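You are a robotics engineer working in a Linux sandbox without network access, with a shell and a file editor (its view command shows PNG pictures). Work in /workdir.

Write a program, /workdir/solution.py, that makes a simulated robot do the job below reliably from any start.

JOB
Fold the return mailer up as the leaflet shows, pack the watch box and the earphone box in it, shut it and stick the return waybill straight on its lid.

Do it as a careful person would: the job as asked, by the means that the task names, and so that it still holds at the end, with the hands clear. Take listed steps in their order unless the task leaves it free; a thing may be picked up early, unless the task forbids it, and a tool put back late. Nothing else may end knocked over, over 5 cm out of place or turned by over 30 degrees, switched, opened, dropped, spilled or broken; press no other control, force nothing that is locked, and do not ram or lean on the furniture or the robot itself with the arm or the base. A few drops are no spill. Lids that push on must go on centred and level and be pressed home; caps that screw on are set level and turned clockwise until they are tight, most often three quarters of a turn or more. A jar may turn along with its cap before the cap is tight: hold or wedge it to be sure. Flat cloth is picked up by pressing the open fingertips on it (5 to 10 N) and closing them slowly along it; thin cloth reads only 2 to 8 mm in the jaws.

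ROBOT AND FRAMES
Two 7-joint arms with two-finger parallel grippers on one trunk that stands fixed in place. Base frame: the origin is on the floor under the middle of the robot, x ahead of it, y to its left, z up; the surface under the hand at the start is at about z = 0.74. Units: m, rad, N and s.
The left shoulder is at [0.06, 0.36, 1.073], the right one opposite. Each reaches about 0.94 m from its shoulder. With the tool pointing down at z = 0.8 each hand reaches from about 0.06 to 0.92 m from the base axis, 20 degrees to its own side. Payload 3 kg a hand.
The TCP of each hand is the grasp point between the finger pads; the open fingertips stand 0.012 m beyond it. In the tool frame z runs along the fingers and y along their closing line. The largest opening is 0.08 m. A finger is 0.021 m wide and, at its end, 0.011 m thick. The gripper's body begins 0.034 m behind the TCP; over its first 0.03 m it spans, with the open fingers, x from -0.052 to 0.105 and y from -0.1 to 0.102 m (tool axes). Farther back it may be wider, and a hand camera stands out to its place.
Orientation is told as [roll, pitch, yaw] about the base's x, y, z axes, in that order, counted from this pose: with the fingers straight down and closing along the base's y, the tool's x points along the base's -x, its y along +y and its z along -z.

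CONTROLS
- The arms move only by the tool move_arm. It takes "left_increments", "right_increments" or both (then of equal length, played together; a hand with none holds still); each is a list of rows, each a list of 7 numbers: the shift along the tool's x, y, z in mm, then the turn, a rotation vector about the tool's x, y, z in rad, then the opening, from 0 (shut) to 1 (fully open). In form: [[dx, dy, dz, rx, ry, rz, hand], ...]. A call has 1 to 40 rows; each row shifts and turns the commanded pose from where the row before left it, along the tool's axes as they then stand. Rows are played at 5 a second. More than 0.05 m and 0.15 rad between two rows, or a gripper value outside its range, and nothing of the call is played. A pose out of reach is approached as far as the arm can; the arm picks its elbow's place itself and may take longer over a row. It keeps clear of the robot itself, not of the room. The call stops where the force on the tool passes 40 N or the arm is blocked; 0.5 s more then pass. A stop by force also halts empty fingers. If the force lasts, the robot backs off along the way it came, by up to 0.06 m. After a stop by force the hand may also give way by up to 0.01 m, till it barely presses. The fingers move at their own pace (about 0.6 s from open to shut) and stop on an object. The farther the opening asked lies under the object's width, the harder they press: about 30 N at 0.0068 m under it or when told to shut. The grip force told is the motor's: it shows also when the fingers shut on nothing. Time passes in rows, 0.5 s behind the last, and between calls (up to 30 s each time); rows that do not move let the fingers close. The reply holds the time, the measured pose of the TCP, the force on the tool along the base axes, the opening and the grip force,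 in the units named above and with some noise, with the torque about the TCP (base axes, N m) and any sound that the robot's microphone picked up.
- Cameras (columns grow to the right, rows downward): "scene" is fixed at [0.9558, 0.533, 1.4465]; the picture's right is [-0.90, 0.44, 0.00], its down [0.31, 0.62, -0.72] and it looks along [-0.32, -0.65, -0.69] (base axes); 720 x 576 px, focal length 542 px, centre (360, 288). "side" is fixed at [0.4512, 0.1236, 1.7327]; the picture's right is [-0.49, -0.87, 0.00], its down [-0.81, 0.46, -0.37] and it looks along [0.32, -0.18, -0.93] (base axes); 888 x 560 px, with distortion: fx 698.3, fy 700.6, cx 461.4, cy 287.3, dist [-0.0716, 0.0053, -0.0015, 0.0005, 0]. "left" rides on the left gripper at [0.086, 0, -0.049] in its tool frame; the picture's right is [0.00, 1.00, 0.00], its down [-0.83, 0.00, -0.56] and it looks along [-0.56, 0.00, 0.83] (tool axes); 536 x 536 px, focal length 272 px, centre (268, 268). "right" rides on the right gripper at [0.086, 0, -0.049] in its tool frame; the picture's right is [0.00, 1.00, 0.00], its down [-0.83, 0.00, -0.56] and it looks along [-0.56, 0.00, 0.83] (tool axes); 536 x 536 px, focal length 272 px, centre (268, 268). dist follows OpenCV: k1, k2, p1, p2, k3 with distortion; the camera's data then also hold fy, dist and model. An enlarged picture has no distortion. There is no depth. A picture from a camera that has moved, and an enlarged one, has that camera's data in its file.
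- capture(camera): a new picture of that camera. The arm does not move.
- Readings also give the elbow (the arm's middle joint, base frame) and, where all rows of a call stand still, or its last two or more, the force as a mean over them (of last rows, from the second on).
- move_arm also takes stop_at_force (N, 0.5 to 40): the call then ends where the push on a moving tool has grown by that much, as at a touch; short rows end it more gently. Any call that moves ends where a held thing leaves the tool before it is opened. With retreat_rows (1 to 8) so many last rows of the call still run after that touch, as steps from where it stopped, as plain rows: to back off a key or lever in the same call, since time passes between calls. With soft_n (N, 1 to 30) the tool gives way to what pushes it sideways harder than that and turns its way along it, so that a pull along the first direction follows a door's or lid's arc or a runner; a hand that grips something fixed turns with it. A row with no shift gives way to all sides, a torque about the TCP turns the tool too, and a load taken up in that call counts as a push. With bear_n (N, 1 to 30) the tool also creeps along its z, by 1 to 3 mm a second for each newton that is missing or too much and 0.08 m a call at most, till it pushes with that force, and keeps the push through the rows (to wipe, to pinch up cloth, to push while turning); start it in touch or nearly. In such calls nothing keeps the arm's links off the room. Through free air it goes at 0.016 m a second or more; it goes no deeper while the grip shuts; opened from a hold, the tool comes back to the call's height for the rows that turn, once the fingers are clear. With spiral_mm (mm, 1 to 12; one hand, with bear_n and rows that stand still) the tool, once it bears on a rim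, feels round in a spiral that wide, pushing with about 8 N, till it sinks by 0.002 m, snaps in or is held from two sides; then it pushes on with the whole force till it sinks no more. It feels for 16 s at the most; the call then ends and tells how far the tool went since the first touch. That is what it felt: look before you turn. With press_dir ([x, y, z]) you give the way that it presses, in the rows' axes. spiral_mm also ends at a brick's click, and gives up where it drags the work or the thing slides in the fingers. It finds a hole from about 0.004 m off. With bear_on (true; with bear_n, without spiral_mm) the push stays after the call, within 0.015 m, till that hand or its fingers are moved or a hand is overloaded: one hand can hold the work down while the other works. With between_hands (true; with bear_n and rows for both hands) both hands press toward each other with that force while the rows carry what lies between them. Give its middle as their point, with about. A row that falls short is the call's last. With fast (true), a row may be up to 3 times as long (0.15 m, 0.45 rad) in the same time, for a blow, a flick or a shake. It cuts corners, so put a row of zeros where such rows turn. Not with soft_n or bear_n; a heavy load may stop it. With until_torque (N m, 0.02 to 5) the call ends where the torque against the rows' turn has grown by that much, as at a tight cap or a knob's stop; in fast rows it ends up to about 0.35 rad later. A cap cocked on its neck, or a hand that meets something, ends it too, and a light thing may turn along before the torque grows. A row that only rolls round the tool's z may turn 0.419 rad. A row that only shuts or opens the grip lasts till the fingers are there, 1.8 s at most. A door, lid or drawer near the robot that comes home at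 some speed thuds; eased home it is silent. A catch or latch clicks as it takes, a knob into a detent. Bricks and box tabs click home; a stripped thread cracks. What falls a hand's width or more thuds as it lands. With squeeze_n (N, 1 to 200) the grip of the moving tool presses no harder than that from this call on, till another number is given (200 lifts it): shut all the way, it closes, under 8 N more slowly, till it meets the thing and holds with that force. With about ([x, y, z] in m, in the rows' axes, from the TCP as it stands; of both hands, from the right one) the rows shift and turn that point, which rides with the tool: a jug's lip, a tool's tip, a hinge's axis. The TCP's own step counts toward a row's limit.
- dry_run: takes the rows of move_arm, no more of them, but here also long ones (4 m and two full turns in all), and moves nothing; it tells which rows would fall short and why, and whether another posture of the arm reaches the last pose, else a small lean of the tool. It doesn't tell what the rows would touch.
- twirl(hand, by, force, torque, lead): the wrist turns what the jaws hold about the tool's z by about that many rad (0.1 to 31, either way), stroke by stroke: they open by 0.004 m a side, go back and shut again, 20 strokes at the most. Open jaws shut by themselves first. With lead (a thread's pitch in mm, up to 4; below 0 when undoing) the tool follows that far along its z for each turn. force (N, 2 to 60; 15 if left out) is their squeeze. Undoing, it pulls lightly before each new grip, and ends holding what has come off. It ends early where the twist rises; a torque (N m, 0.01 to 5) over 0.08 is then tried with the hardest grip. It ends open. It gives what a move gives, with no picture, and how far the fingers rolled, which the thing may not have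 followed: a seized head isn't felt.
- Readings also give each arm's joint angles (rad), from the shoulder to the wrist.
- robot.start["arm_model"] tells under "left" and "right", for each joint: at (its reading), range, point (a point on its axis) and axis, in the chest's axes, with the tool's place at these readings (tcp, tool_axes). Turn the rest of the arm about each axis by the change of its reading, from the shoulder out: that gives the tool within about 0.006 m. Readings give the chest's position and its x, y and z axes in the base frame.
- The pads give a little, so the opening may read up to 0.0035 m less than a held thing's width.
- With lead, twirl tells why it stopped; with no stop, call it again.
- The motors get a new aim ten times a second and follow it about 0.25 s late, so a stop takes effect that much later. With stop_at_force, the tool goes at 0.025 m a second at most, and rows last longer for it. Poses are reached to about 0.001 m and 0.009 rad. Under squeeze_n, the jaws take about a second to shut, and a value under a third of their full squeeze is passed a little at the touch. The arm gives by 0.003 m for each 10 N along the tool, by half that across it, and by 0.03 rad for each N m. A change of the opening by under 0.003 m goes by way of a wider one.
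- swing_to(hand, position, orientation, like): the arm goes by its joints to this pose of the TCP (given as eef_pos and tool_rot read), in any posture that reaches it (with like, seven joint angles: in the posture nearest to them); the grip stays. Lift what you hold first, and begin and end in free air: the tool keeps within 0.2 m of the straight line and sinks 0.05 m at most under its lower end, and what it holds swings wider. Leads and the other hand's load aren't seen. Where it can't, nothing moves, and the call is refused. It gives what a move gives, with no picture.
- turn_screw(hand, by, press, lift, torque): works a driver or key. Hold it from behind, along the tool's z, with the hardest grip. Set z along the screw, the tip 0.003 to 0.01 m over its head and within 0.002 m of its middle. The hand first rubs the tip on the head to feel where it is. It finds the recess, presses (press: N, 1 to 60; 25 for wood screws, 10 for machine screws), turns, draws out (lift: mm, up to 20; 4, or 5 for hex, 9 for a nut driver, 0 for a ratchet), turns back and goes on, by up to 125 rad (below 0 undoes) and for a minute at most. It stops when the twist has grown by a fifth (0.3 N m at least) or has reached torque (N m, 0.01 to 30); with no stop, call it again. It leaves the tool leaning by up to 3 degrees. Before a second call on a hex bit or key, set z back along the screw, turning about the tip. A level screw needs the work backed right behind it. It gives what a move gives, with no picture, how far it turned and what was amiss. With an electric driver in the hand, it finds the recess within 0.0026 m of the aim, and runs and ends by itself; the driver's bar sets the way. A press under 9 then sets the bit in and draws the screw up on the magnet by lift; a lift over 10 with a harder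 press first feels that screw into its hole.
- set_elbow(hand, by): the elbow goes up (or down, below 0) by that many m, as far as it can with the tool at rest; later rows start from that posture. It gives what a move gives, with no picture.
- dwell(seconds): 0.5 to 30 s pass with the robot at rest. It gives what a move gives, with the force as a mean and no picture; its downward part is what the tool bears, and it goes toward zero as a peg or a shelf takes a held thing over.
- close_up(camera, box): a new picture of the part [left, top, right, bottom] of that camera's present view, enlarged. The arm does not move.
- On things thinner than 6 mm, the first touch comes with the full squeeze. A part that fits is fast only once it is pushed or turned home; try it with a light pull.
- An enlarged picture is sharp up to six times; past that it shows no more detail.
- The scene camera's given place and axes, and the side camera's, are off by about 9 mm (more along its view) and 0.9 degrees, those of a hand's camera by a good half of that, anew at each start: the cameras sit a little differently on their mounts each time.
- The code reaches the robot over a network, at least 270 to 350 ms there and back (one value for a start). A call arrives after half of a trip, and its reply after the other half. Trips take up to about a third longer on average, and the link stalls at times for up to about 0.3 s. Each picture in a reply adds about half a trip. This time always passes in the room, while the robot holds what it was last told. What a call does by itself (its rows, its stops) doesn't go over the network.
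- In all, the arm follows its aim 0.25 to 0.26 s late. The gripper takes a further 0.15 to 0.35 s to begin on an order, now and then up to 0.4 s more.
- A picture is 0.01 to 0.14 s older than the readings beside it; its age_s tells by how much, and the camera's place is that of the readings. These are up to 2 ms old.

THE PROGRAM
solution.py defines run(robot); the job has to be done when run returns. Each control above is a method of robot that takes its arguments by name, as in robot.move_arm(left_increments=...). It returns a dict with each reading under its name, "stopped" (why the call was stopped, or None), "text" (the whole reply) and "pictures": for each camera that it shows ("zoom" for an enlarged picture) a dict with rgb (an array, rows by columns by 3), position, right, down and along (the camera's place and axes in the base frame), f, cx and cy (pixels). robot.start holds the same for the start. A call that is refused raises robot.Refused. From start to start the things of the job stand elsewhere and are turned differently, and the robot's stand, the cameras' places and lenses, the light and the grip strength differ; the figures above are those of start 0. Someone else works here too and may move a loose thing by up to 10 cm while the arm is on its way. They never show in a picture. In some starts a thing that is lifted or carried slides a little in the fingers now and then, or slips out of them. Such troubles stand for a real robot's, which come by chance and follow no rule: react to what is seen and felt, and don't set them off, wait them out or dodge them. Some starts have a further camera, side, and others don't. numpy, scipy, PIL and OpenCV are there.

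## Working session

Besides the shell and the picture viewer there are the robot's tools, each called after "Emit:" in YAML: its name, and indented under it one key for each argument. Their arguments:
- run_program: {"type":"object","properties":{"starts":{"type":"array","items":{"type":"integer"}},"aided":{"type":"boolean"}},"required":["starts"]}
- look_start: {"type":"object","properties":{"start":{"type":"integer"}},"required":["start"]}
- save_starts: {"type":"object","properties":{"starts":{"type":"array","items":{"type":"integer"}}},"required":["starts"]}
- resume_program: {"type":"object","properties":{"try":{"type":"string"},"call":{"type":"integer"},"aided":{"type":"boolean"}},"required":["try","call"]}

Start 0 reads:
time: 0.0
left_eef_pos: [0.49, 0.1766, 1.0374]
left_tool_rot: [0.0, 0.0, 0.0]
left_contact_force: [-0.9, 0.6, -0.1]
left_torque: [0.01, 0.03, 0.01]
left_grip_width: 0.0798
left_gripper_force: 0.2
left_joint angles: [0.286, -0.201, 0.113, 2.386, 0.028, 0.955, 0.382]
left_elbow: [0.0724, 0.3445, 1.4001]
right_eef_pos: [0.5484, -0.3173, 1.0441]
right_tool_rot: [0.0, 0.0, 0.0]
right_contact_force: [-0.3, -0.4, -0.2]
right_torque: [-0.02, 0.02, -0.01]
right_grip_width: 0.0798
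right_gripper_force: 0.0
right_joint angles: [0.028, -0.14, 0.058, 2.304, 0.01, 0.977, 0.08]
right_elbow: [0.098, -0.3539, 1.3975]
chest position: [-0.0001, -0.0, 1.073]
chest axes: [[1.0, 0.0, 0.0], [0.0, 1.0, 0.0], [0.0, 0.0, 1.0]]
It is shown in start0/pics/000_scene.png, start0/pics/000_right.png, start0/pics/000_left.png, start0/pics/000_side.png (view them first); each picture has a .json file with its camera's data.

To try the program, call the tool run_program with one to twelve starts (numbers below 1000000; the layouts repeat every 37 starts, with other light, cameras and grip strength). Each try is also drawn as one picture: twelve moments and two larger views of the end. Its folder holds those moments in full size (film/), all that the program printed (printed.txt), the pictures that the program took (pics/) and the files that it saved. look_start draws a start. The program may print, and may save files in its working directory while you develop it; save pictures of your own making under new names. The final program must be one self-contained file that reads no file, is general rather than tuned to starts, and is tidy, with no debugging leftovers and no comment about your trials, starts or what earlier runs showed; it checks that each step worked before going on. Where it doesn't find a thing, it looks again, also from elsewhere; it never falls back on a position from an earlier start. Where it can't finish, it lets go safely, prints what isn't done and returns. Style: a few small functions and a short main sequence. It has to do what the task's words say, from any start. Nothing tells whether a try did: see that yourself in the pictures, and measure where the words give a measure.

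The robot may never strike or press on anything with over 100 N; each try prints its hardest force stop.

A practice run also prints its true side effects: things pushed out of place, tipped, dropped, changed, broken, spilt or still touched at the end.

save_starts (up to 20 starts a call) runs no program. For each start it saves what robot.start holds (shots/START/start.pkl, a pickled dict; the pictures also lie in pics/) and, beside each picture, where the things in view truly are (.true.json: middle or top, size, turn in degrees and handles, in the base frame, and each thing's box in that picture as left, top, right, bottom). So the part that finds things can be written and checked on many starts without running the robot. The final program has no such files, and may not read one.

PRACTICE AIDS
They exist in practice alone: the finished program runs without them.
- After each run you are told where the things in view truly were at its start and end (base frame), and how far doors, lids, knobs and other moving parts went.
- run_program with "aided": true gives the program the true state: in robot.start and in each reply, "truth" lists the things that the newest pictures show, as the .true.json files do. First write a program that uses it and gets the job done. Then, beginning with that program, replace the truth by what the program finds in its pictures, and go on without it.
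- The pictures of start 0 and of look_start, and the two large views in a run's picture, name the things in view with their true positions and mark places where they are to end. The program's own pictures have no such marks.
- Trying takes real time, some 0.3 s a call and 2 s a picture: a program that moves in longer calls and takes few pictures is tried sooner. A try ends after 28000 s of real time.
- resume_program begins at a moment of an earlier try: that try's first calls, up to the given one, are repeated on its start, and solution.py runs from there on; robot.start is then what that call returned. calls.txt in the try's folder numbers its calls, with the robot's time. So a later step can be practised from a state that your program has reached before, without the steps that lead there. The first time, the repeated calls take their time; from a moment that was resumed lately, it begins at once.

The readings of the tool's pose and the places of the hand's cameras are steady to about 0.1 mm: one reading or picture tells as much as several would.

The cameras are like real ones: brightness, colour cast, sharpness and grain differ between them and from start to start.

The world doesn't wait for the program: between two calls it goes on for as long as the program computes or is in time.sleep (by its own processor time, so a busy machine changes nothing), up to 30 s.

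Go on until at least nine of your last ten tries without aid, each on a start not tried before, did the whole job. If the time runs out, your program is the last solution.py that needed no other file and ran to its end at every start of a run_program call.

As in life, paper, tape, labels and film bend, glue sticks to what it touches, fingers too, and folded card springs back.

```bash
cd /workdir; ls -laR . | head -60; cat start0/pics/*.json | head -150; nproc; free -g; python3 -V
```

```text
.:
total 16
drwxr-xr-x  4 agent agent 4096 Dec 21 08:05 .
drwxr-xr-x 22 root  root  4096 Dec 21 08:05 ..
drwxr-xr-x  2 agent agent 4096 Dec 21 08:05 pics
drwxr-xr-x  3 agent agent 4096 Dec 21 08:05 start0

./pics:
total 8
drwxr-xr-x 2 agent agent 4096 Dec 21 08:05 .
drwxr-xr-x 4 agent agent 4096 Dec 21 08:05 ..

./start0:
total 12
drwxr-xr-x 3 agent agent 4096 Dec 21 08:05 .
drwxr-xr-x 4 agent agent 4096 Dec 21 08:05 ..
drwxr-xr-x 2 agent agent 4096 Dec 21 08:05 pics

./start0/pics:
total 1896
drwxr-xr-x 2 agent agent   4096 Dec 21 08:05 .
drwxr-xr-x 3 agent agent   4096 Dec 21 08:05 ..
-rw-r--r-- 1 agent agent    194 Jan  1  1970 000_left.json
-rw-r--r-- 1 agent agent 377235 Jan  1  1970 000_left.png
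-rw-r--r-- 1 agent agent    196 Jan  1  1970 000_right.json
-rw-r--r-- 1 agent agent 342644 Jan  1  1970 000_right.png
-rw-r--r-- 1 agent agent    195 Jan  1  1970 000_scene.json
-rw-r--r-- 1 agent agent 564623 Jan  1  1970 000_scene.png
-rw-r--r-- 1 agent agent    275 Jan  1  1970 000_side.json
-rw-r--r-- 1 agent agent 623824 Jan  1  1970 000_side.png
{"position": [0.4039, 0.1773, 1.0863], "right": [0.0013, 1.0, 0.001], "down": [0.8271, -0.0017, 0.5621], "along": [0.5621, 0.0001, -0.8271], "f": 271.7, "cx": 268.0, "cy": 268.0, "age_s": 0.042}{"position": [0.4624, -0.3174, 1.0924], "right": [0.0009, 1.0, 0.0008], "down": [0.8269, -0.0012, 0.5624], "along": [0.5624, 0.0002, -0.8269], "f": 271.7, "cx": 268.0, "cy": 268.0, "age_s": 0.038}{"position": [0.9558, 0.533, 1.4465], "right": [-0.8973, 0.4414, 0.0], "down": [0.3058, 0.6217, -0.721], "along": [-0.3183, -0.647, -0.6929], "f": 541.7, "cx": 360.0, "cy": 288.0, "age_s": 0.078}{"position": [0.4512, 0.1236, 1.7327], "right": [-0.4931, -0.87, 0.0], "down": [-0.8081, 0.458, -0.3705], "along": [0.3223, -0.1827, -0.9288], "f": 698.3, "cx": 461.4, "cy": 287.3, "fy": 700.6, "dist": [-0.0716, 0.0053, -0.0015, 0.0005, 0], "model": "radial", "age_s": 0.093}2
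               total        used        free      shared  buff/cache   available
Mem:               3           0           3           0           0           3
Swap:              0           0           0
Python 3.13.15
```

View /workdir/start0/pics/000_scene.png

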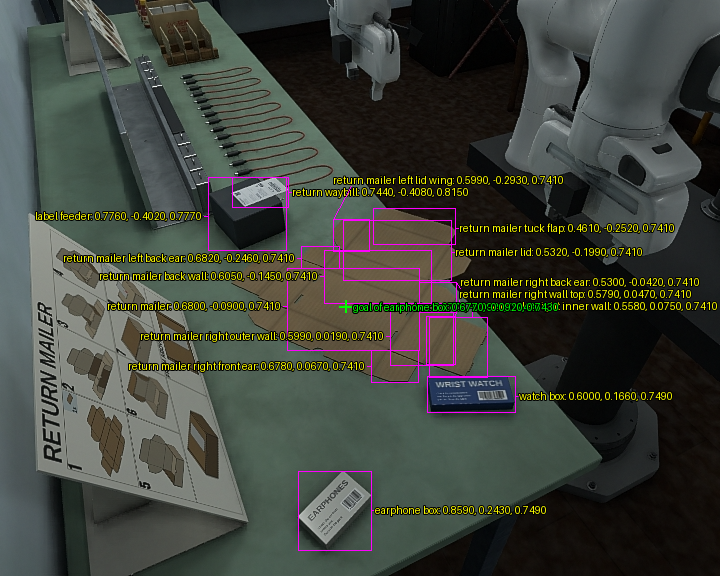

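View /workdir/start0/pics/000_side.png

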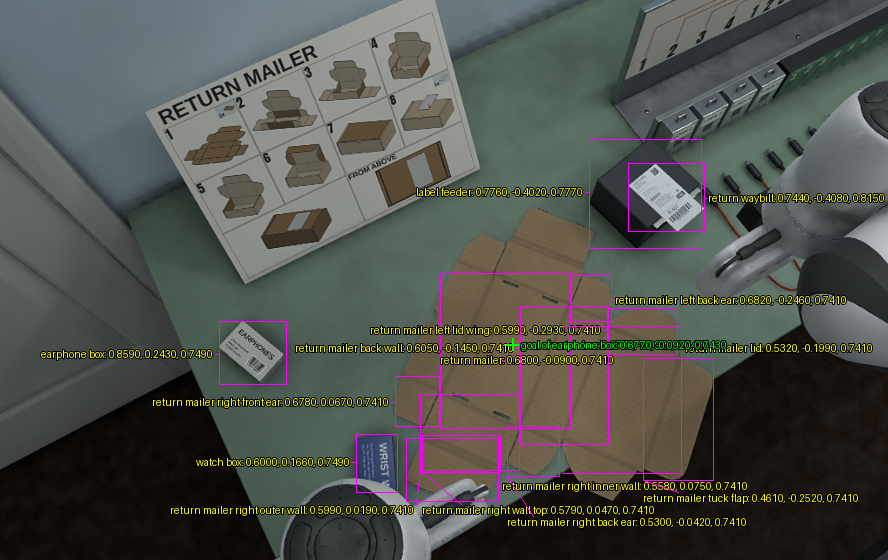

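View /workdir/start0/pics/000_left.png

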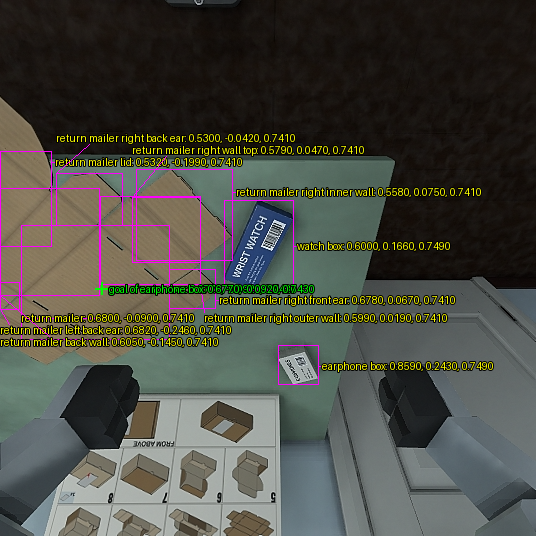

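View /workdir/start0/pics/000_right.png

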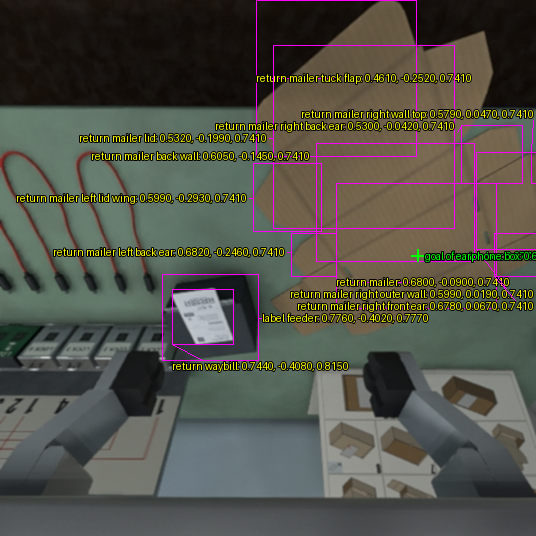

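Emit:
save_starts:
  starts: [0,1,2,3,4,5,6,7,8,9,10,11,12,13,14,15,16,17,18,19]

```text
shots/0: start.pkl, pics/000_scene.true.json, pics/000_right.true.json, pics/000_left.true.json, pics/000_side.true.json
shots/1: start.pkl, pics/000_scene.true.json, pics/000_right.true.json, pics/000_left.true.json, pics/000_side.true.json
shots/2: start.pkl, pics/000_scene.true.json, pics/000_right.true.json, pics/000_left.true.json, pics/000_side.true.json
shots/3: start.pkl, pics/000_scene.true.json, pics/000_right.true.json, pics/000_left.true.json, pics/000_side.true.json
shots/4: start.pkl, pics/000_scene.true.json, pics/000_right.true.json, pics/000_left.true.json, pics/000_side.true.json
shots/5: start.pkl, pics/000_scene.true.json, pics/000_right.true.json, pics/000_left.true.json, pics/000_side.true.json
shots/6: start.pkl, pics/000_scene.true.json, pics/000_right.true.json, pics/000_left.true.json, pics/000_side.true.json
shots/7: start.pkl, pics/000_scene.true.json, pics/000_right.true.json, pics/000_left.true.json, pics/000_side.true.json
shots/8: start.pkl, pics/000_scene.true.json, pics/000_right.true.json, pics/000_left.true.json, pics/000_side.true.json
shots/9: start.pkl, pics/000_scene.true.json, pics/000_right.true.json, pics/000_left.true.json, pics/000_side.true.json
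shots/10: start.pkl, pics/000_scene.true.json, pics/000_right.true.json, pics/000_left.true.json, pics/000_side.true.json
shots/11: start.pkl, pics/000_scene.true.json, pics/000_right.true.json, pics/000_left.true.json, pics/000_side.true.json
shots/12: start.pkl, pics/000_scene.true.json, pics/000_right.true.json, pics/000_left.true.json, pics/000_side.true.json
shots/13: start.pkl, pics/000_scene.true.json, pics/000_right.true.json, pics/000_left.true.json, pics/000_side.true.json
shots/14: start.pkl, pics/000_scene.true.json, pics/000_right.true.json, pics/000_left.true.json, pics/000_side.true.json
shots/15: start.pkl, pics/000_scene.true.json, pics/000_right.true.json, pics/000_left.true.json, pics/000_side.true.json
shots/16: start.pkl, pics/000_scene.true.json, pics/000_right.true.json, pics/000_left.true.json, pics/000_side.true.json
shots/17: start.pkl, pics/000_scene.true.json, pics/000_right.true.json, pics/000_left.true.json, pics/000_side.true.json
shots/18: start.pkl, pics/000_scene.true.json, pics/000_right.true.json, pics/000_left.true.json, pics/000_side.true.json
shots/19: start.pkl, pics/000_scene.true.json, pics/000_right.true.json, pics/000_left.true.json, pics/000_side.true.json
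```

Emit:
save_starts:
  starts: [20,21,22,23,24,25,26,27,28,29,30,31,32,33,34,35,36]

```text
shots/20: start.pkl, pics/000_scene.true.json, pics/000_right.true.json, pics/000_left.true.json, pics/000_side.true.json
shots/21: start.pkl, pics/000_scene.true.json, pics/000_right.true.json, pics/000_left.true.json, pics/000_side.true.json
shots/22: start.pkl, pics/000_scene.true.json, pics/000_right.true.json, pics/000_left.true.json, pics/000_side.true.json
shots/23: start.pkl, pics/000_scene.true.json, pics/000_right.true.json, pics/000_left.true.json, pics/000_side.true.json
shots/24: start.pkl, pics/000_scene.true.json, pics/000_right.true.json, pics/000_left.true.json, pics/000_side.true.json
shots/25: start.pkl, pics/000_scene.true.json, pics/000_right.true.json, pics/000_left.true.json, pics/000_side.true.json
shots/26: start.pkl, pics/000_scene.true.json, pics/000_right.true.json, pics/000_left.true.json, pics/000_side.true.json
shots/27: start.pkl, pics/000_scene.true.json, pics/000_right.true.json, pics/000_left.true.json, pics/000_side.true.json
shots/28: start.pkl, pics/000_scene.true.json, pics/000_right.true.json, pics/000_left.true.json, pics/000_side.true.json
shots/29: start.pkl, pics/000_scene.true.json, pics/000_right.true.json, pics/000_left.true.json, pics/000_side.true.json
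shots/30: start.pkl, pics/000_scene.true.json, pics/000_right.true.json, pics/000_left.true.json, pics/000_side.true.json
shots/31: start.pkl, pics/000_scene.true.json, pics/000_right.true.json, pics/000_left.true.json, pics/000_side.true.json
shots/32: start.pkl, pics/000_scene.true.json, pics/000_right.true.json, pics/000_left.true.json, pics/000_side.true.json
shots/33: start.pkl, pics/000_scene.true.json, pics/000_right.true.json, pics/000_left.true.json, pics/000_side.true.json
shots/34: start.pkl, pics/000_scene.true.json, pics/000_right.true.json, pics/000_left.true.json, pics/000_side.true.json
shots/35: start.pkl, pics/000_scene.true.json, pics/000_right.true.json, pics/000_left.true.json, pics/000_side.true.json
shots/36: start.pkl, pics/000_scene.true.json, pics/000_right.true.json, pics/000_left.true.json, pics/000_side.true.json
```

```bash
cd /workdir; ls shots/0 shots/0/pics; for f in shots/0/pics/*.true.json; do echo $f; cat $f; echo; done; python3 -c "
import pickle
s=pickle.load(open('shots/0/start.pkl','rb'))
for k,v in s.items():
    if k=='pictures':
        for c,p in v.items(): print(c,{a:(b.shape if a=='rgb' else b) for a,b in p.items()})
    else: print(k,v)
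"; pip list 2>/dev/null
```

```text
shots/0:
pics
start.pkl

shots/0/pics:
000_left.json
000_left.png
000_left.true.json
000_right.json
000_right.png
000_right.true.json
000_scene.json
000_scene.png
000_scene.true.json
000_side.json
000_side.png
000_side.true.json
shots/0/pics/000_left.true.json
{"time_s": 0.0, "things": [{"name": "return mailer", "centre": [0.68, -0.09, 0.741], "size": [0.206, 0.123, 0.003], "yaw": 127.0, "tilt": 0, "foot_top_z": [0.74, 0.743], "box": [21, 225, 169, 339]}, {"name": "watch box", "centre": [0.6, 0.166, 0.749], "size": [0.125, 0.05, 0.019], "yaw": 156.0, "tilt": 0, "foot_top_z": [0.74, 0.759], "box": [224, 200, 293, 290]}, {"name": "return mailer inside", "top": [0.677, -0.092, 0.743], "size": [0.162, 0.096], "yaw": 127.0}, {"name": "earphone box", "centre": [0.859, 0.243, 0.749], "size": [0.085, 0.052, 0.018], "yaw": -158.0, "tilt": 0, "foot_top_z": [0.74, 0.758], "box": [278, 345, 318, 384]}, {"name": "return waybill", "centre": [0.744, -0.408, 0.815], "size": [0.06, 0.102, 0.0], "yaw": -79.0, "tilt": 0, "foot_top_z": [0.814, 0.816]}, {"name": "return mailer left lid wing", "centre": [0.599, -0.293, 0.741], "handles": [[0.603, -0.318, 0.741]], "moves": "turns", "axis": [-0.8, -0.6, 0.0], "pivot": [0.588, -0.272, 0.741], "now": 0.0, "shut_open": [90.0, 0.0]}, {"name": "return mailer right inner wall", "centre": [0.558, 0.075, 0.741], "handles": [[0.544, 0.093, 0.741]], "moves": "turns", "axis": [0.8, 0.6, 0.0], "pivot": [0.577, 0.05, 0.741], "now": 0.0, "shut_open": [90.0, 0.0], "box": [136, 169, 232, 260]}, {"name": "return mailer tuck flap", "centre": [0.461, -0.252, 0.741], "handles": [[0.445, -0.264, 0.741]], "moves": "turns", "axis": [-0.6, 0.8, 0.0], "pivot": [0.484, -0.235, 0.741], "now": -0.0, "shut_open": [90.0, 0.0]}, {"name":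 "return mailer lid", "centre": [0.532, -0.199, 0.741], "moves": "turns", "axis": [-0.6, 0.8, 0.0], "pivot": [0.58, -0.164, 0.741], "now": -0.0, "shut_open": [90.0, 0.0], "box": [0, 151, 51, 246]}, {"name": "return mailer right wall top", "centre": [0.579, 0.047, 0.741], "moves": "turns", "axis": [0.8, 0.6, 0.0], "pivot": [0.581, 0.044, 0.741], "now": 0.0, "shut_open": [90.0, 0.0], "box": [132, 197, 200, 262]}, {"name": "return mailer left back ear", "centre": [0.682, -0.246, 0.741], "handles": [[0.698, -0.262, 0.741]], "moves": "turns", "axis": [-0.8, -0.6, 0.0], "pivot": [0.664, -0.226, 0.741], "now": 0.0, "shut_open": [90.0, 0.0], "box": [0, 282, 19, 309]}, {"name": "return mailer back wall", "centre": [0.605, -0.145, 0.741], "moves": "turns", "axis": [-0.6, 0.8, 0.0], "pivot": [0.63, -0.126, 0.741], "now": -0.0, "shut_open": [90.0, 0.0], "box": [0, 188, 99, 295]}, {"name": "return mailer right outer wall", "centre": [0.599, 0.019, 0.741], "moves": "turns", "axis": [0.8, 0.6, 0.0], "pivot": [0.618, -0.007, 0.741], "now": 0.0, "shut_open": [90.0, 0.0], "box": [100, 196, 200, 284]}, {"name": "label feeder", "centre": [0.776, -0.402, 0.777], "size": [0.12, 0.118, 0.075], "yaw": -79.0, "tilt": 0, "foot_top_z": [0.74, 0.815]}, {"name": "return mailer right front ear", "centre": [0.678, 0.067, 0.741], "handles": [[0.661, 0.083, 0.741]], "moves": "turns", "axis": [0.8, 0.6, 0.0], "pivot": [0.696, 0.047, 0.741], "now": -0.0, "shut_open": [90.0, 0.0], "box": [169, 269, 215, 308]}, {"name": "return mailer right back ear", "centre": [0.53, -0.042, 0.741], "handles": [[0.52, -0.022, 0.741]], "moves": "turns", "axis": [0.8, 0.6, 0.0], "pivot": [0.545, -0.065, 0.741], "now": 0.0, "shut_open": [90.0, 0.0], "box": [56, 173, 122, 225]}]}
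shots/0/pics/000_right.true.json
{"time_s": 0.0, "things": [{"name": "return mailer", "centre": [0.68, -0.09, 0.741], "size": [0.206, 0.123, 0.003], "yaw": 127.0, "tilt": 0, "foot_top_z": [0.74, 0.743], "box": [336, 183, 496, 308]}, {"name": "watch box", "centre": [0.6, 0.166, 0.749], "size": [0.125, 0.05, 0.019], "yaw": 156.0, "tilt": 0, "foot_top_z": [0.74, 0.759]}, {"name": "return mailer inside", "top": [0.677, -0.092, 0.743], "size": [0.162, 0.096], "yaw": 127.0}, {"name": "earphone box", "centre": [0.859, 0.243, 0.749], "size": [0.085, 0.052, 0.018], "yaw": -158.0, "tilt": 0, "foot_top_z": [0.74, 0.758]}, {"name": "return waybill", "centre": [0.744, -0.408, 0.815], "size": [0.06, 0.102, 0.0], "yaw": -79.0, "tilt": 0, "foot_top_z": [0.814, 0.816], "box": [172, 289, 233, 344]}, {"name": "return mailer left lid wing", "centre": [0.599, -0.293, 0.741], "handles": [[0.603, -0.318, 0.741]], "moves": "turns", "axis": [-0.8, -0.6, 0.0], "pivot": [0.588, -0.272, 0.741], "now": 0.0, "shut_open": [90.0, 0.0], "box": [253, 163, 321, 231]}, {"name": "return mailer right inner wall", "centre": [0.558, 0.075, 0.741], "handles": [[0.544, 0.093, 0.741]], "moves": "turns", "axis": [0.8, 0.6, 0.0], "pivot": [0.577, 0.05, 0.741], "now": 0.0, "shut_open": [90.0, 0.0]}, {"name": "return mailer tuck flap", "centre": [0.461, -0.252, 0.741], "handles": [[0.445, -0.264, 0.741]], "moves": "turns", "axis": [-0.6, 0.8, 0.0], "pivot": [0.484, -0.235, 0.741], "now": -0.0, "shut_open": [90.0, 0.0], "box": [256, 0, 416, 156]}, {"name": "return mailer lid", "centre": [0.532, -0.199, 0.741], "moves": "turns", "axis": [-0.6, 0.8, 0.0], "pivot": [0.58, -0.164, 0.741], "now": -0.0, "shut_open": [90.0, 0.0], "box": [273, 45, 454, 228]}, {"name": "return mailer right wall top", "centre": [0.579, 0.047, 0.741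], "moves": "turns", "axis": [0.8, 0.6, 0.0], "pivot": [0.581, 0.044, 0.741], "now": 0.0, "shut_open": [90.0, 0.0], "box": [531, 152, 536, 183]}, {"name": "return mailer left back ear", "centre": [0.682, -0.246, 0.741], "handles": [[0.698, -0.262, 0.741]], "moves": "turns", "axis": [-0.8, -0.6, 0.0], "pivot": [0.664, -0.226, 0.741], "now": 0.0, "shut_open": [90.0, 0.0], "box": [291, 233, 336, 276]}, {"name": "return mailer back wall", "centre": [0.605, -0.145, 0.741], "moves": "turns", "axis": [-0.6, 0.8, 0.0], "pivot": [0.63, -0.126, 0.741], "now": -0.0, "shut_open": [90.0, 0.0], "box": [316, 143, 474, 261]}, {"name": "return mailer right outer wall", "centre": [0.599, 0.019, 0.741], "moves": "turns", "axis": [0.8, 0.6, 0.0], "pivot": [0.618, -0.007, 0.741], "now": 0.0, "shut_open": [90.0, 0.0], "box": [476, 152, 536, 249]}, {"name": "label feeder", "centre": [0.776, -0.402, 0.777], "size": [0.12, 0.118, 0.075], "yaw": -79.0, "tilt": 0, "foot_top_z": [0.74, 0.815], "box": [162, 274, 258, 360]}, {"name": "return mailer right front ear", "centre": [0.678, 0.067, 0.741], "handles": [[0.661, 0.083, 0.741]], "moves": "turns", "axis": [0.8, 0.6, 0.0], "pivot": [0.696, 0.047, 0.741], "now": -0.0, "shut_open": [90.0, 0.0], "box": [494, 233, 536, 276]}, {"name": "return mailer right back ear", "centre": [0.53, -0.042, 0.741], "handles": [[0.52, -0.022, 0.741]], "moves": "turns", "axis": [0.8, 0.6, 0.0], "pivot": [0.545, -0.065, 0.741], "now": 0.0, "shut_open": [90.0, 0.0], "box": [461, 125, 522, 183]}]}
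shots/0/pics/000_scene.true.json
{"time_s": 0.0, "things": [{"name": "return mailer", "centre": [0.68, -0.09, 0.741], "size": [0.206, 0.123, 0.003], "yaw": 127.0, "tilt": 0, "foot_top_z": [0.74, 0.743], "box": [287, 268, 419, 350]}, {"name": "watch box", "centre": [0.6, 0.166, 0.749], "size": [0.125, 0.05, 0.019], "yaw": 156.0, "tilt": 0, "foot_top_z": [0.74, 0.759], "box": [427, 376, 515, 412]}, {"name": "return mailer inside", "top": [0.677, -0.092, 0.743], "size": [0.162, 0.096], "yaw": 127.0}, {"name": "earphone box", "centre": [0.859, 0.243, 0.749], "size": [0.085, 0.052, 0.018], "yaw": -158.0, "tilt": 0, "foot_top_z": [0.74, 0.758], "box": [298, 471, 371, 550]}, {"name": "return waybill", "centre": [0.744, -0.408, 0.815], "size": [0.06, 0.102, 0.0], "yaw": -79.0, "tilt": 0, "foot_top_z": [0.814, 0.816], "box": [232, 177, 288, 207]}, {"name": "return mailer left lid wing", "centre": [0.599, -0.293, 0.741], "handles": [[0.603, -0.318, 0.741]], "moves": "turns", "axis": [-0.8, -0.6, 0.0], "pivot": [0.588, -0.272, 0.741], "now": 0.0, "shut_open": [90.0, 0.0], "box": [333, 219, 369, 251]}, {"name": "return mailer right inner wall", "centre": [0.558, 0.075, 0.741], "handles": [[0.544, 0.093, 0.741]], "moves": "turns", "axis": [0.8, 0.6, 0.0], "pivot": [0.577, 0.05, 0.741], "now": 0.0, "shut_open": [90.0, 0.0], "box": [429, 317, 487, 377]}, {"name": "return mailer tuck flap", "centre": [0.461, -0.252, 0.741], "handles": [[0.445, -0.264, 0.741]], "moves": "turns", "axis": [-0.6, 0.8, 0.0], "pivot": [0.484, -0.235, 0.741], "now": -0.0, "shut_open": [90.0, 0.0], "box": [373, 208, 455, 244]}, {"name": "return mailer lid", "centre": [0.532, -0.199, 0.741], "moves": "turns", "axis": [-0.6, 0.8, 0.0], "pivot": [0.58, -0.164, 0.741], "now": -0.0, "shut_open": [90.0, 0.0], "box":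 [343, 220, 451, 280]}, {"name": "return mailer right wall top", "centre": [0.579, 0.047, 0.741], "moves": "turns", "axis": [0.8, 0.6, 0.0], "pivot": [0.581, 0.044, 0.741], "now": 0.0, "shut_open": [90.0, 0.0], "box": [426, 316, 455, 364]}, {"name": "return mailer left back ear", "centre": [0.682, -0.246, 0.741], "handles": [[0.698, -0.262, 0.741]], "moves": "turns", "axis": [-0.8, -0.6, 0.0], "pivot": [0.664, -0.226, 0.741], "now": 0.0, "shut_open": [90.0, 0.0], "box": [301, 246, 339, 268]}, {"name": "return mailer back wall", "centre": [0.605, -0.145, 0.741], "moves": "turns", "axis": [-0.6, 0.8, 0.0], "pivot": [0.63, -0.126, 0.741], "now": -0.0, "shut_open": [90.0, 0.0], "box": [324, 250, 431, 303]}, {"name": "return mailer right outer wall", "centre": [0.599, 0.019, 0.741], "moves": "turns", "axis": [0.8, 0.6, 0.0], "pivot": [0.618, -0.007, 0.741], "now": 0.0, "shut_open": [90.0, 0.0], "box": [390, 303, 453, 365]}, {"name": "label feeder", "centre": [0.776, -0.402, 0.777], "size": [0.12, 0.118, 0.075], "yaw": -79.0, "tilt": 0, "foot_top_z": [0.74, 0.815], "box": [208, 177, 286, 250]}, {"name": "return mailer right front ear", "centre": [0.678, 0.067, 0.741], "handles": [[0.661, 0.083, 0.741]], "moves": "turns", "axis": [0.8, 0.6, 0.0], "pivot": [0.696, 0.047, 0.741], "now": -0.0, "shut_open": [90.0, 0.0], "box": [371, 350, 418, 382]}, {"name": "return mailer right back ear", "centre": [0.53, -0.042, 0.741], "handles": [[0.52, -0.022, 0.741]], "moves": "turns", "axis": [0.8, 0.6, 0.0], "pivot": [0.545, -0.065, 0.741], "now": 0.0, "shut_open": [90.0, 0.0], "box": [419, 282, 456, 312]}]}
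shots/0/pics/000_side.true.json
{"time_s": 0.0, "things": [{"name": "return mailer", "centre": [0.68, -0.09, 0.741], "size": [0.206, 0.123, 0.003], "yaw": 127.0, "tilt": 0, "foot_top_z": [0.74, 0.743], "box": [440, 273, 570, 428]}, {"name": "watch box", "centre": [0.6, 0.166, 0.749], "size": [0.125, 0.05, 0.019], "yaw": 156.0, "tilt": 0, "foot_top_z": [0.74, 0.759], "box": [356, 434, 397, 492]}, {"name": "return mailer inside", "top": [0.677, -0.092, 0.743], "size": [0.162, 0.096], "yaw": 127.0}, {"name": "earphone box", "centre": [0.859, 0.243, 0.749], "size": [0.085, 0.052, 0.018], "yaw": -158.0, "tilt": 0, "foot_top_z": [0.74, 0.758], "box": [219, 321, 286, 384]}, {"name": "return waybill", "centre": [0.744, -0.408, 0.815], "size": [0.06, 0.102, 0.0], "yaw": -79.0, "tilt": 0, "foot_top_z": [0.814, 0.816], "box": [628, 163, 704, 231]}, {"name": "return mailer left lid wing", "centre": [0.599, -0.293, 0.741], "handles": [[0.603, -0.318, 0.741]], "moves": "turns", "axis": [-0.8, -0.6, 0.0], "pivot": [0.588, -0.272, 0.741], "now": 0.0, "shut_open": [90.0, 0.0], "box": [607, 308, 677, 354]}, {"name": "return mailer right inner wall", "centre": [0.558, 0.075, 0.741], "handles": [[0.544, 0.093, 0.741]], "moves": "turns", "axis": [0.8, 0.6, 0.0], "pivot": [0.577, 0.05, 0.741], "now": 0.0, "shut_open": [90.0, 0.0], "box": [406, 438, 498, 501]}, {"name": "return mailer tuck flap", "centre": [0.461, -0.252, 0.741], "handles": [[0.445, -0.264, 0.741]], "moves": "turns", "axis": [-0.6, 0.8, 0.0], "pivot": [0.484, -0.235, 0.741], "now": -0.0, "shut_open": [90.0, 0.0], "box": [643, 358, 713, 480]}, {"name": "return mailer lid", "centre": [0.532, -0.199, 0.741], "moves": "turns", "axis": [-0.6, 0.8, 0.0], "pivot": [0.58, -0.164, 0.741], "now": -0.0, "shut_open": [90.0, 0.0], "box": [563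, 326, 681, 473]}, {"name": "return mailer right wall top", "centre": [0.579, 0.047, 0.741], "moves": "turns", "axis": [0.8, 0.6, 0.0], "pivot": [0.581, 0.044, 0.741], "now": 0.0, "shut_open": [90.0, 0.0], "box": [422, 435, 500, 472]}, {"name": "return mailer left back ear", "centre": [0.682, -0.246, 0.741], "handles": [[0.698, -0.262, 0.741]], "moves": "turns", "axis": [-0.8, -0.6, 0.0], "pivot": [0.664, -0.226, 0.741], "now": 0.0, "shut_open": [90.0, 0.0], "box": [571, 275, 611, 321]}, {"name": "return mailer back wall", "centre": [0.605, -0.145, 0.741], "moves": "turns", "axis": [-0.6, 0.8, 0.0], "pivot": [0.63, -0.126, 0.741], "now": -0.0, "shut_open": [90.0, 0.0], "box": [520, 306, 608, 444]}, {"name": "return mailer right outer wall", "centre": [0.599, 0.019, 0.741], "moves": "turns", "axis": [0.8, 0.6, 0.0], "pivot": [0.618, -0.007, 0.741], "now": 0.0, "shut_open": [90.0, 0.0], "box": [420, 394, 519, 470]}, {"name": "label feeder", "centre": [0.776, -0.402, 0.777], "size": [0.12, 0.118, 0.075], "yaw": -79.0, "tilt": 0, "foot_top_z": [0.74, 0.815], "box": [589, 139, 701, 248]}, {"name": "return mailer right front ear", "centre": [0.678, 0.067, 0.741], "handles": [[0.661, 0.083, 0.741]], "moves": "turns", "axis": [0.8, 0.6, 0.0], "pivot": [0.696, 0.047, 0.741], "now": -0.0, "shut_open": [90.0, 0.0], "box": [395, 376, 439, 426]}, {"name": "return mailer right back ear", "centre": [0.53, -0.042, 0.741], "handles": [[0.52, -0.022, 0.741]], "moves": "turns", "axis": [0.8, 0.6, 0.0], "pivot": [0.545, -0.065, 0.741], "now": 0.0, "shut_open": [90.0, 0.0], "box": [507, 426, 559, 476]}]}
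stopped None
text time: 0.0
left_eef_pos: [0.49, 0.1766, 1.0374]
left_tool_rot: [0.0, 0.0, 0.0]
left_contact_force: [-0.9, 0.6, -0.1]
left_torque: [0.01, 0.03, 0.01]
left_grip_width: 0.0798
left_gripper_force: 0.2
left_joint angles: [0.286, -0.201, 0.113, 2.386, 0.028, 0.955, 0.382]
left_elbow: [0.0724, 0.3445, 1.4001]
right_eef_pos: [0.5484, -0.3173, 1.0441]
right_tool_rot: [0.0, 0.0, 0.0]
right_contact_force: [-0.3, -0.4, -0.2]
right_torque: [-0.02, 0.02, -0.01]
right_grip_width: 0.0798
right_gripper_force: 0.0
right_joint angles: [0.028, -0.14, 0.058, 2.304, 0.01, 0.977, 0.08]
right_elbow: [0.098, -0.3539, 1.3975]
chest position: [-0.0001, -0.0, 1.073]
chest axes: [[1.0, 0.0, 0.0], [0.0, 1.0, 0.0], [0.0, 0.0, 1.0]]
time 0.0
left_eef_pos [0.49, 0.1766, 1.0374]
left_tool_rot [0.0, 0.0, 0.0]
left_contact_force [-0.9, 0.6, -0.1]
left_torque [0.01, 0.03, 0.01]
left_grip_width 0.0798
left_gripper_force 0.2
left_joint angles [0.286, -0.201, 0.113, 2.386, 0.028, 0.955, 0.382]
left_elbow [0.0724, 0.3445, 1.4001]
right_eef_pos [0.5484, -0.3173, 1.0441]
right_tool_rot [0.0, 0.0, 0.0]
right_contact_force [-0.3, -0.4, -0.2]
right_torque [-0.02, 0.02, -0.01]
right_grip_width 0.0798
right_gripper_force 0.0
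right_joint angles [0.028, -0.14, 0.058, 2.304, 0.01, 0.977, 0.08]
right_elbow [0.098, -0.3539, 1.3975]
chest position [-0.0001, -0.0, 1.073]
chest axes [[1.0, 0.0, 0.0], [0.0, 1.0, 0.0], [0.0, 0.0, 1.0]]
scene {'position': array([0.9558, 0.533 , 1.4465]), 'right': array([-0.8973,  0.4414,  0.    ]), 'down': array([ 0.3058,  0.6217, -0.721 ]), 'along': array([-0.3183, -0.647 , -0.6929]), 'f': 541.7, 'cx': 360.0, 'cy': 288.0, 'age_s': 0.078, 'rgb': (576, 720, 3)}
right {'position': array([ 0.4624, -0.3174,  1.0924]), 'right': array([9.e-04, 1.e+00, 8.e-04]), 'down': array([ 0.8269, -0.0012,  0.5624]), 'along': array([ 5.624e-01,  2.000e-04, -8.269e-01]), 'f': 271.7, 'cx': 268.0, 'cy': 268.0, 'age_s': 0.038, 'rgb': (536, 536, 3)}
left {'position': array([0.4039, 0.1773, 1.0863]), 'right': array([0.0013, 1.    , 0.001 ]), 'down': array([ 0.8271, -0.0017,  0.5621]), 'along': array([ 5.621e-01,  1.000e-04, -8.271e-01]), 'f': 271.7, 'cx': 268.0, 'cy': 268.0, 'age_s': 0.042, 'rgb': (536, 536, 3)}
side {'position': array([0.4512, 0.1236, 1.7327]), 'right': array([-0.4931, -0.87  ,  0.    ]), 'down': array([-0.8081,  0.458 , -0.3705]), 'along': array([ 0.3223, -0.1827, -0.9288]), 'f': 698.3, 'cx': 461.4, 'cy': 287.3, 'fy': 700.6, 'dist': array([-0.0716,  0.0053, -0.0015,  0.0005,  0.    ]), 'model': 'radial', 'age_s': 0.093, 'rgb': (560, 888, 3)}
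arm_model {'left': {'at': [0.28676, -0.20054, 0.11327, 2.38621, 0.02758, 0.95504, 0.38153], 'range': [[-2.86234, 2.86234], [-1.72788, 1.72788], [-2.86234, 2.86234], [0.10472, 3.03687], [-2.86234, 2.86234], [-0.57596, 3.12414], [-3.64774, 2.07694]], 'point': [[0.06, 0.36, 0.0], [0.06, 0.36, 0.0], [-0.0004, 0.3778, 0.3097], [0.074, 0.3461, 0.326], [0.4082, 0.2094, 0.1715], [0.4082, 0.2094, 0.1715], [0.4899, 0.1767, 0.0645]], 'axis': [[0.0, 0.0, -1.0], [0.2829, 0.9592, 0.0], [0.1911, -0.0564, -0.98], [0.3873, 0.9217, 0.0225], [-0.7575, 0.3042, 0.5777], [0.3728, 0.9279, 0.0001], [0.0001, -0.0001, 1.0]], 'slides': [False, False, False, False, False, False, False], 'tcp': [0.4899, 0.1767, -0.0355], 'tool_axes': [[-1.0, 0.0004, 0.0001], [0.0004, 1.0, 0.0001], [-0.0001, 0.0001, -1.0]]}, 'right': {'at': [0.02845, -0.13945, 0.0576, 2.30383, 0.0096, 0.97686, 0.07994], 'range': [[-2.86234, 2.86234], [-1.72788, 1.72788], [-2.86234, 2.86234], [0.10472, 3.03687], [-2.86234, 2.86234], [-0.57596, 3.12414], [-3.64774, 2.07694]], 'point': [[0.06, -0.36, 0.0], [0.06, -0.36, 0.0], [0.0161, -0.3612, 0.3129], [0.0975, -0.3542, 0.3244], [0.4607, -0.3242, 0.1779], [0.4607, -0.3242, 0.1779], [0.5484, -0.3172, 0.0709]], 'axis': [[0.0, 0.0, 1.0], [-0.0284, 0.9996, 0.0], [-0.1389, -0.0039, 0.9903], [-0.0854, 0.9963, -0.008], [0.8261, 0.0663, -0.5596], [-0.08, 0.9968, 0.0], [0.0001, 0.0, -1.0]], 'slides': [False, False, False, False, False, False, False], 'tcp': [0.5484, -0.3172, -0.0291], 'tool_axes': [[-1.0, -0.0001, -0.0001], [-0.0001, 1.0, 0.0], [0.0001, 0.0, -1.0]]}}
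```

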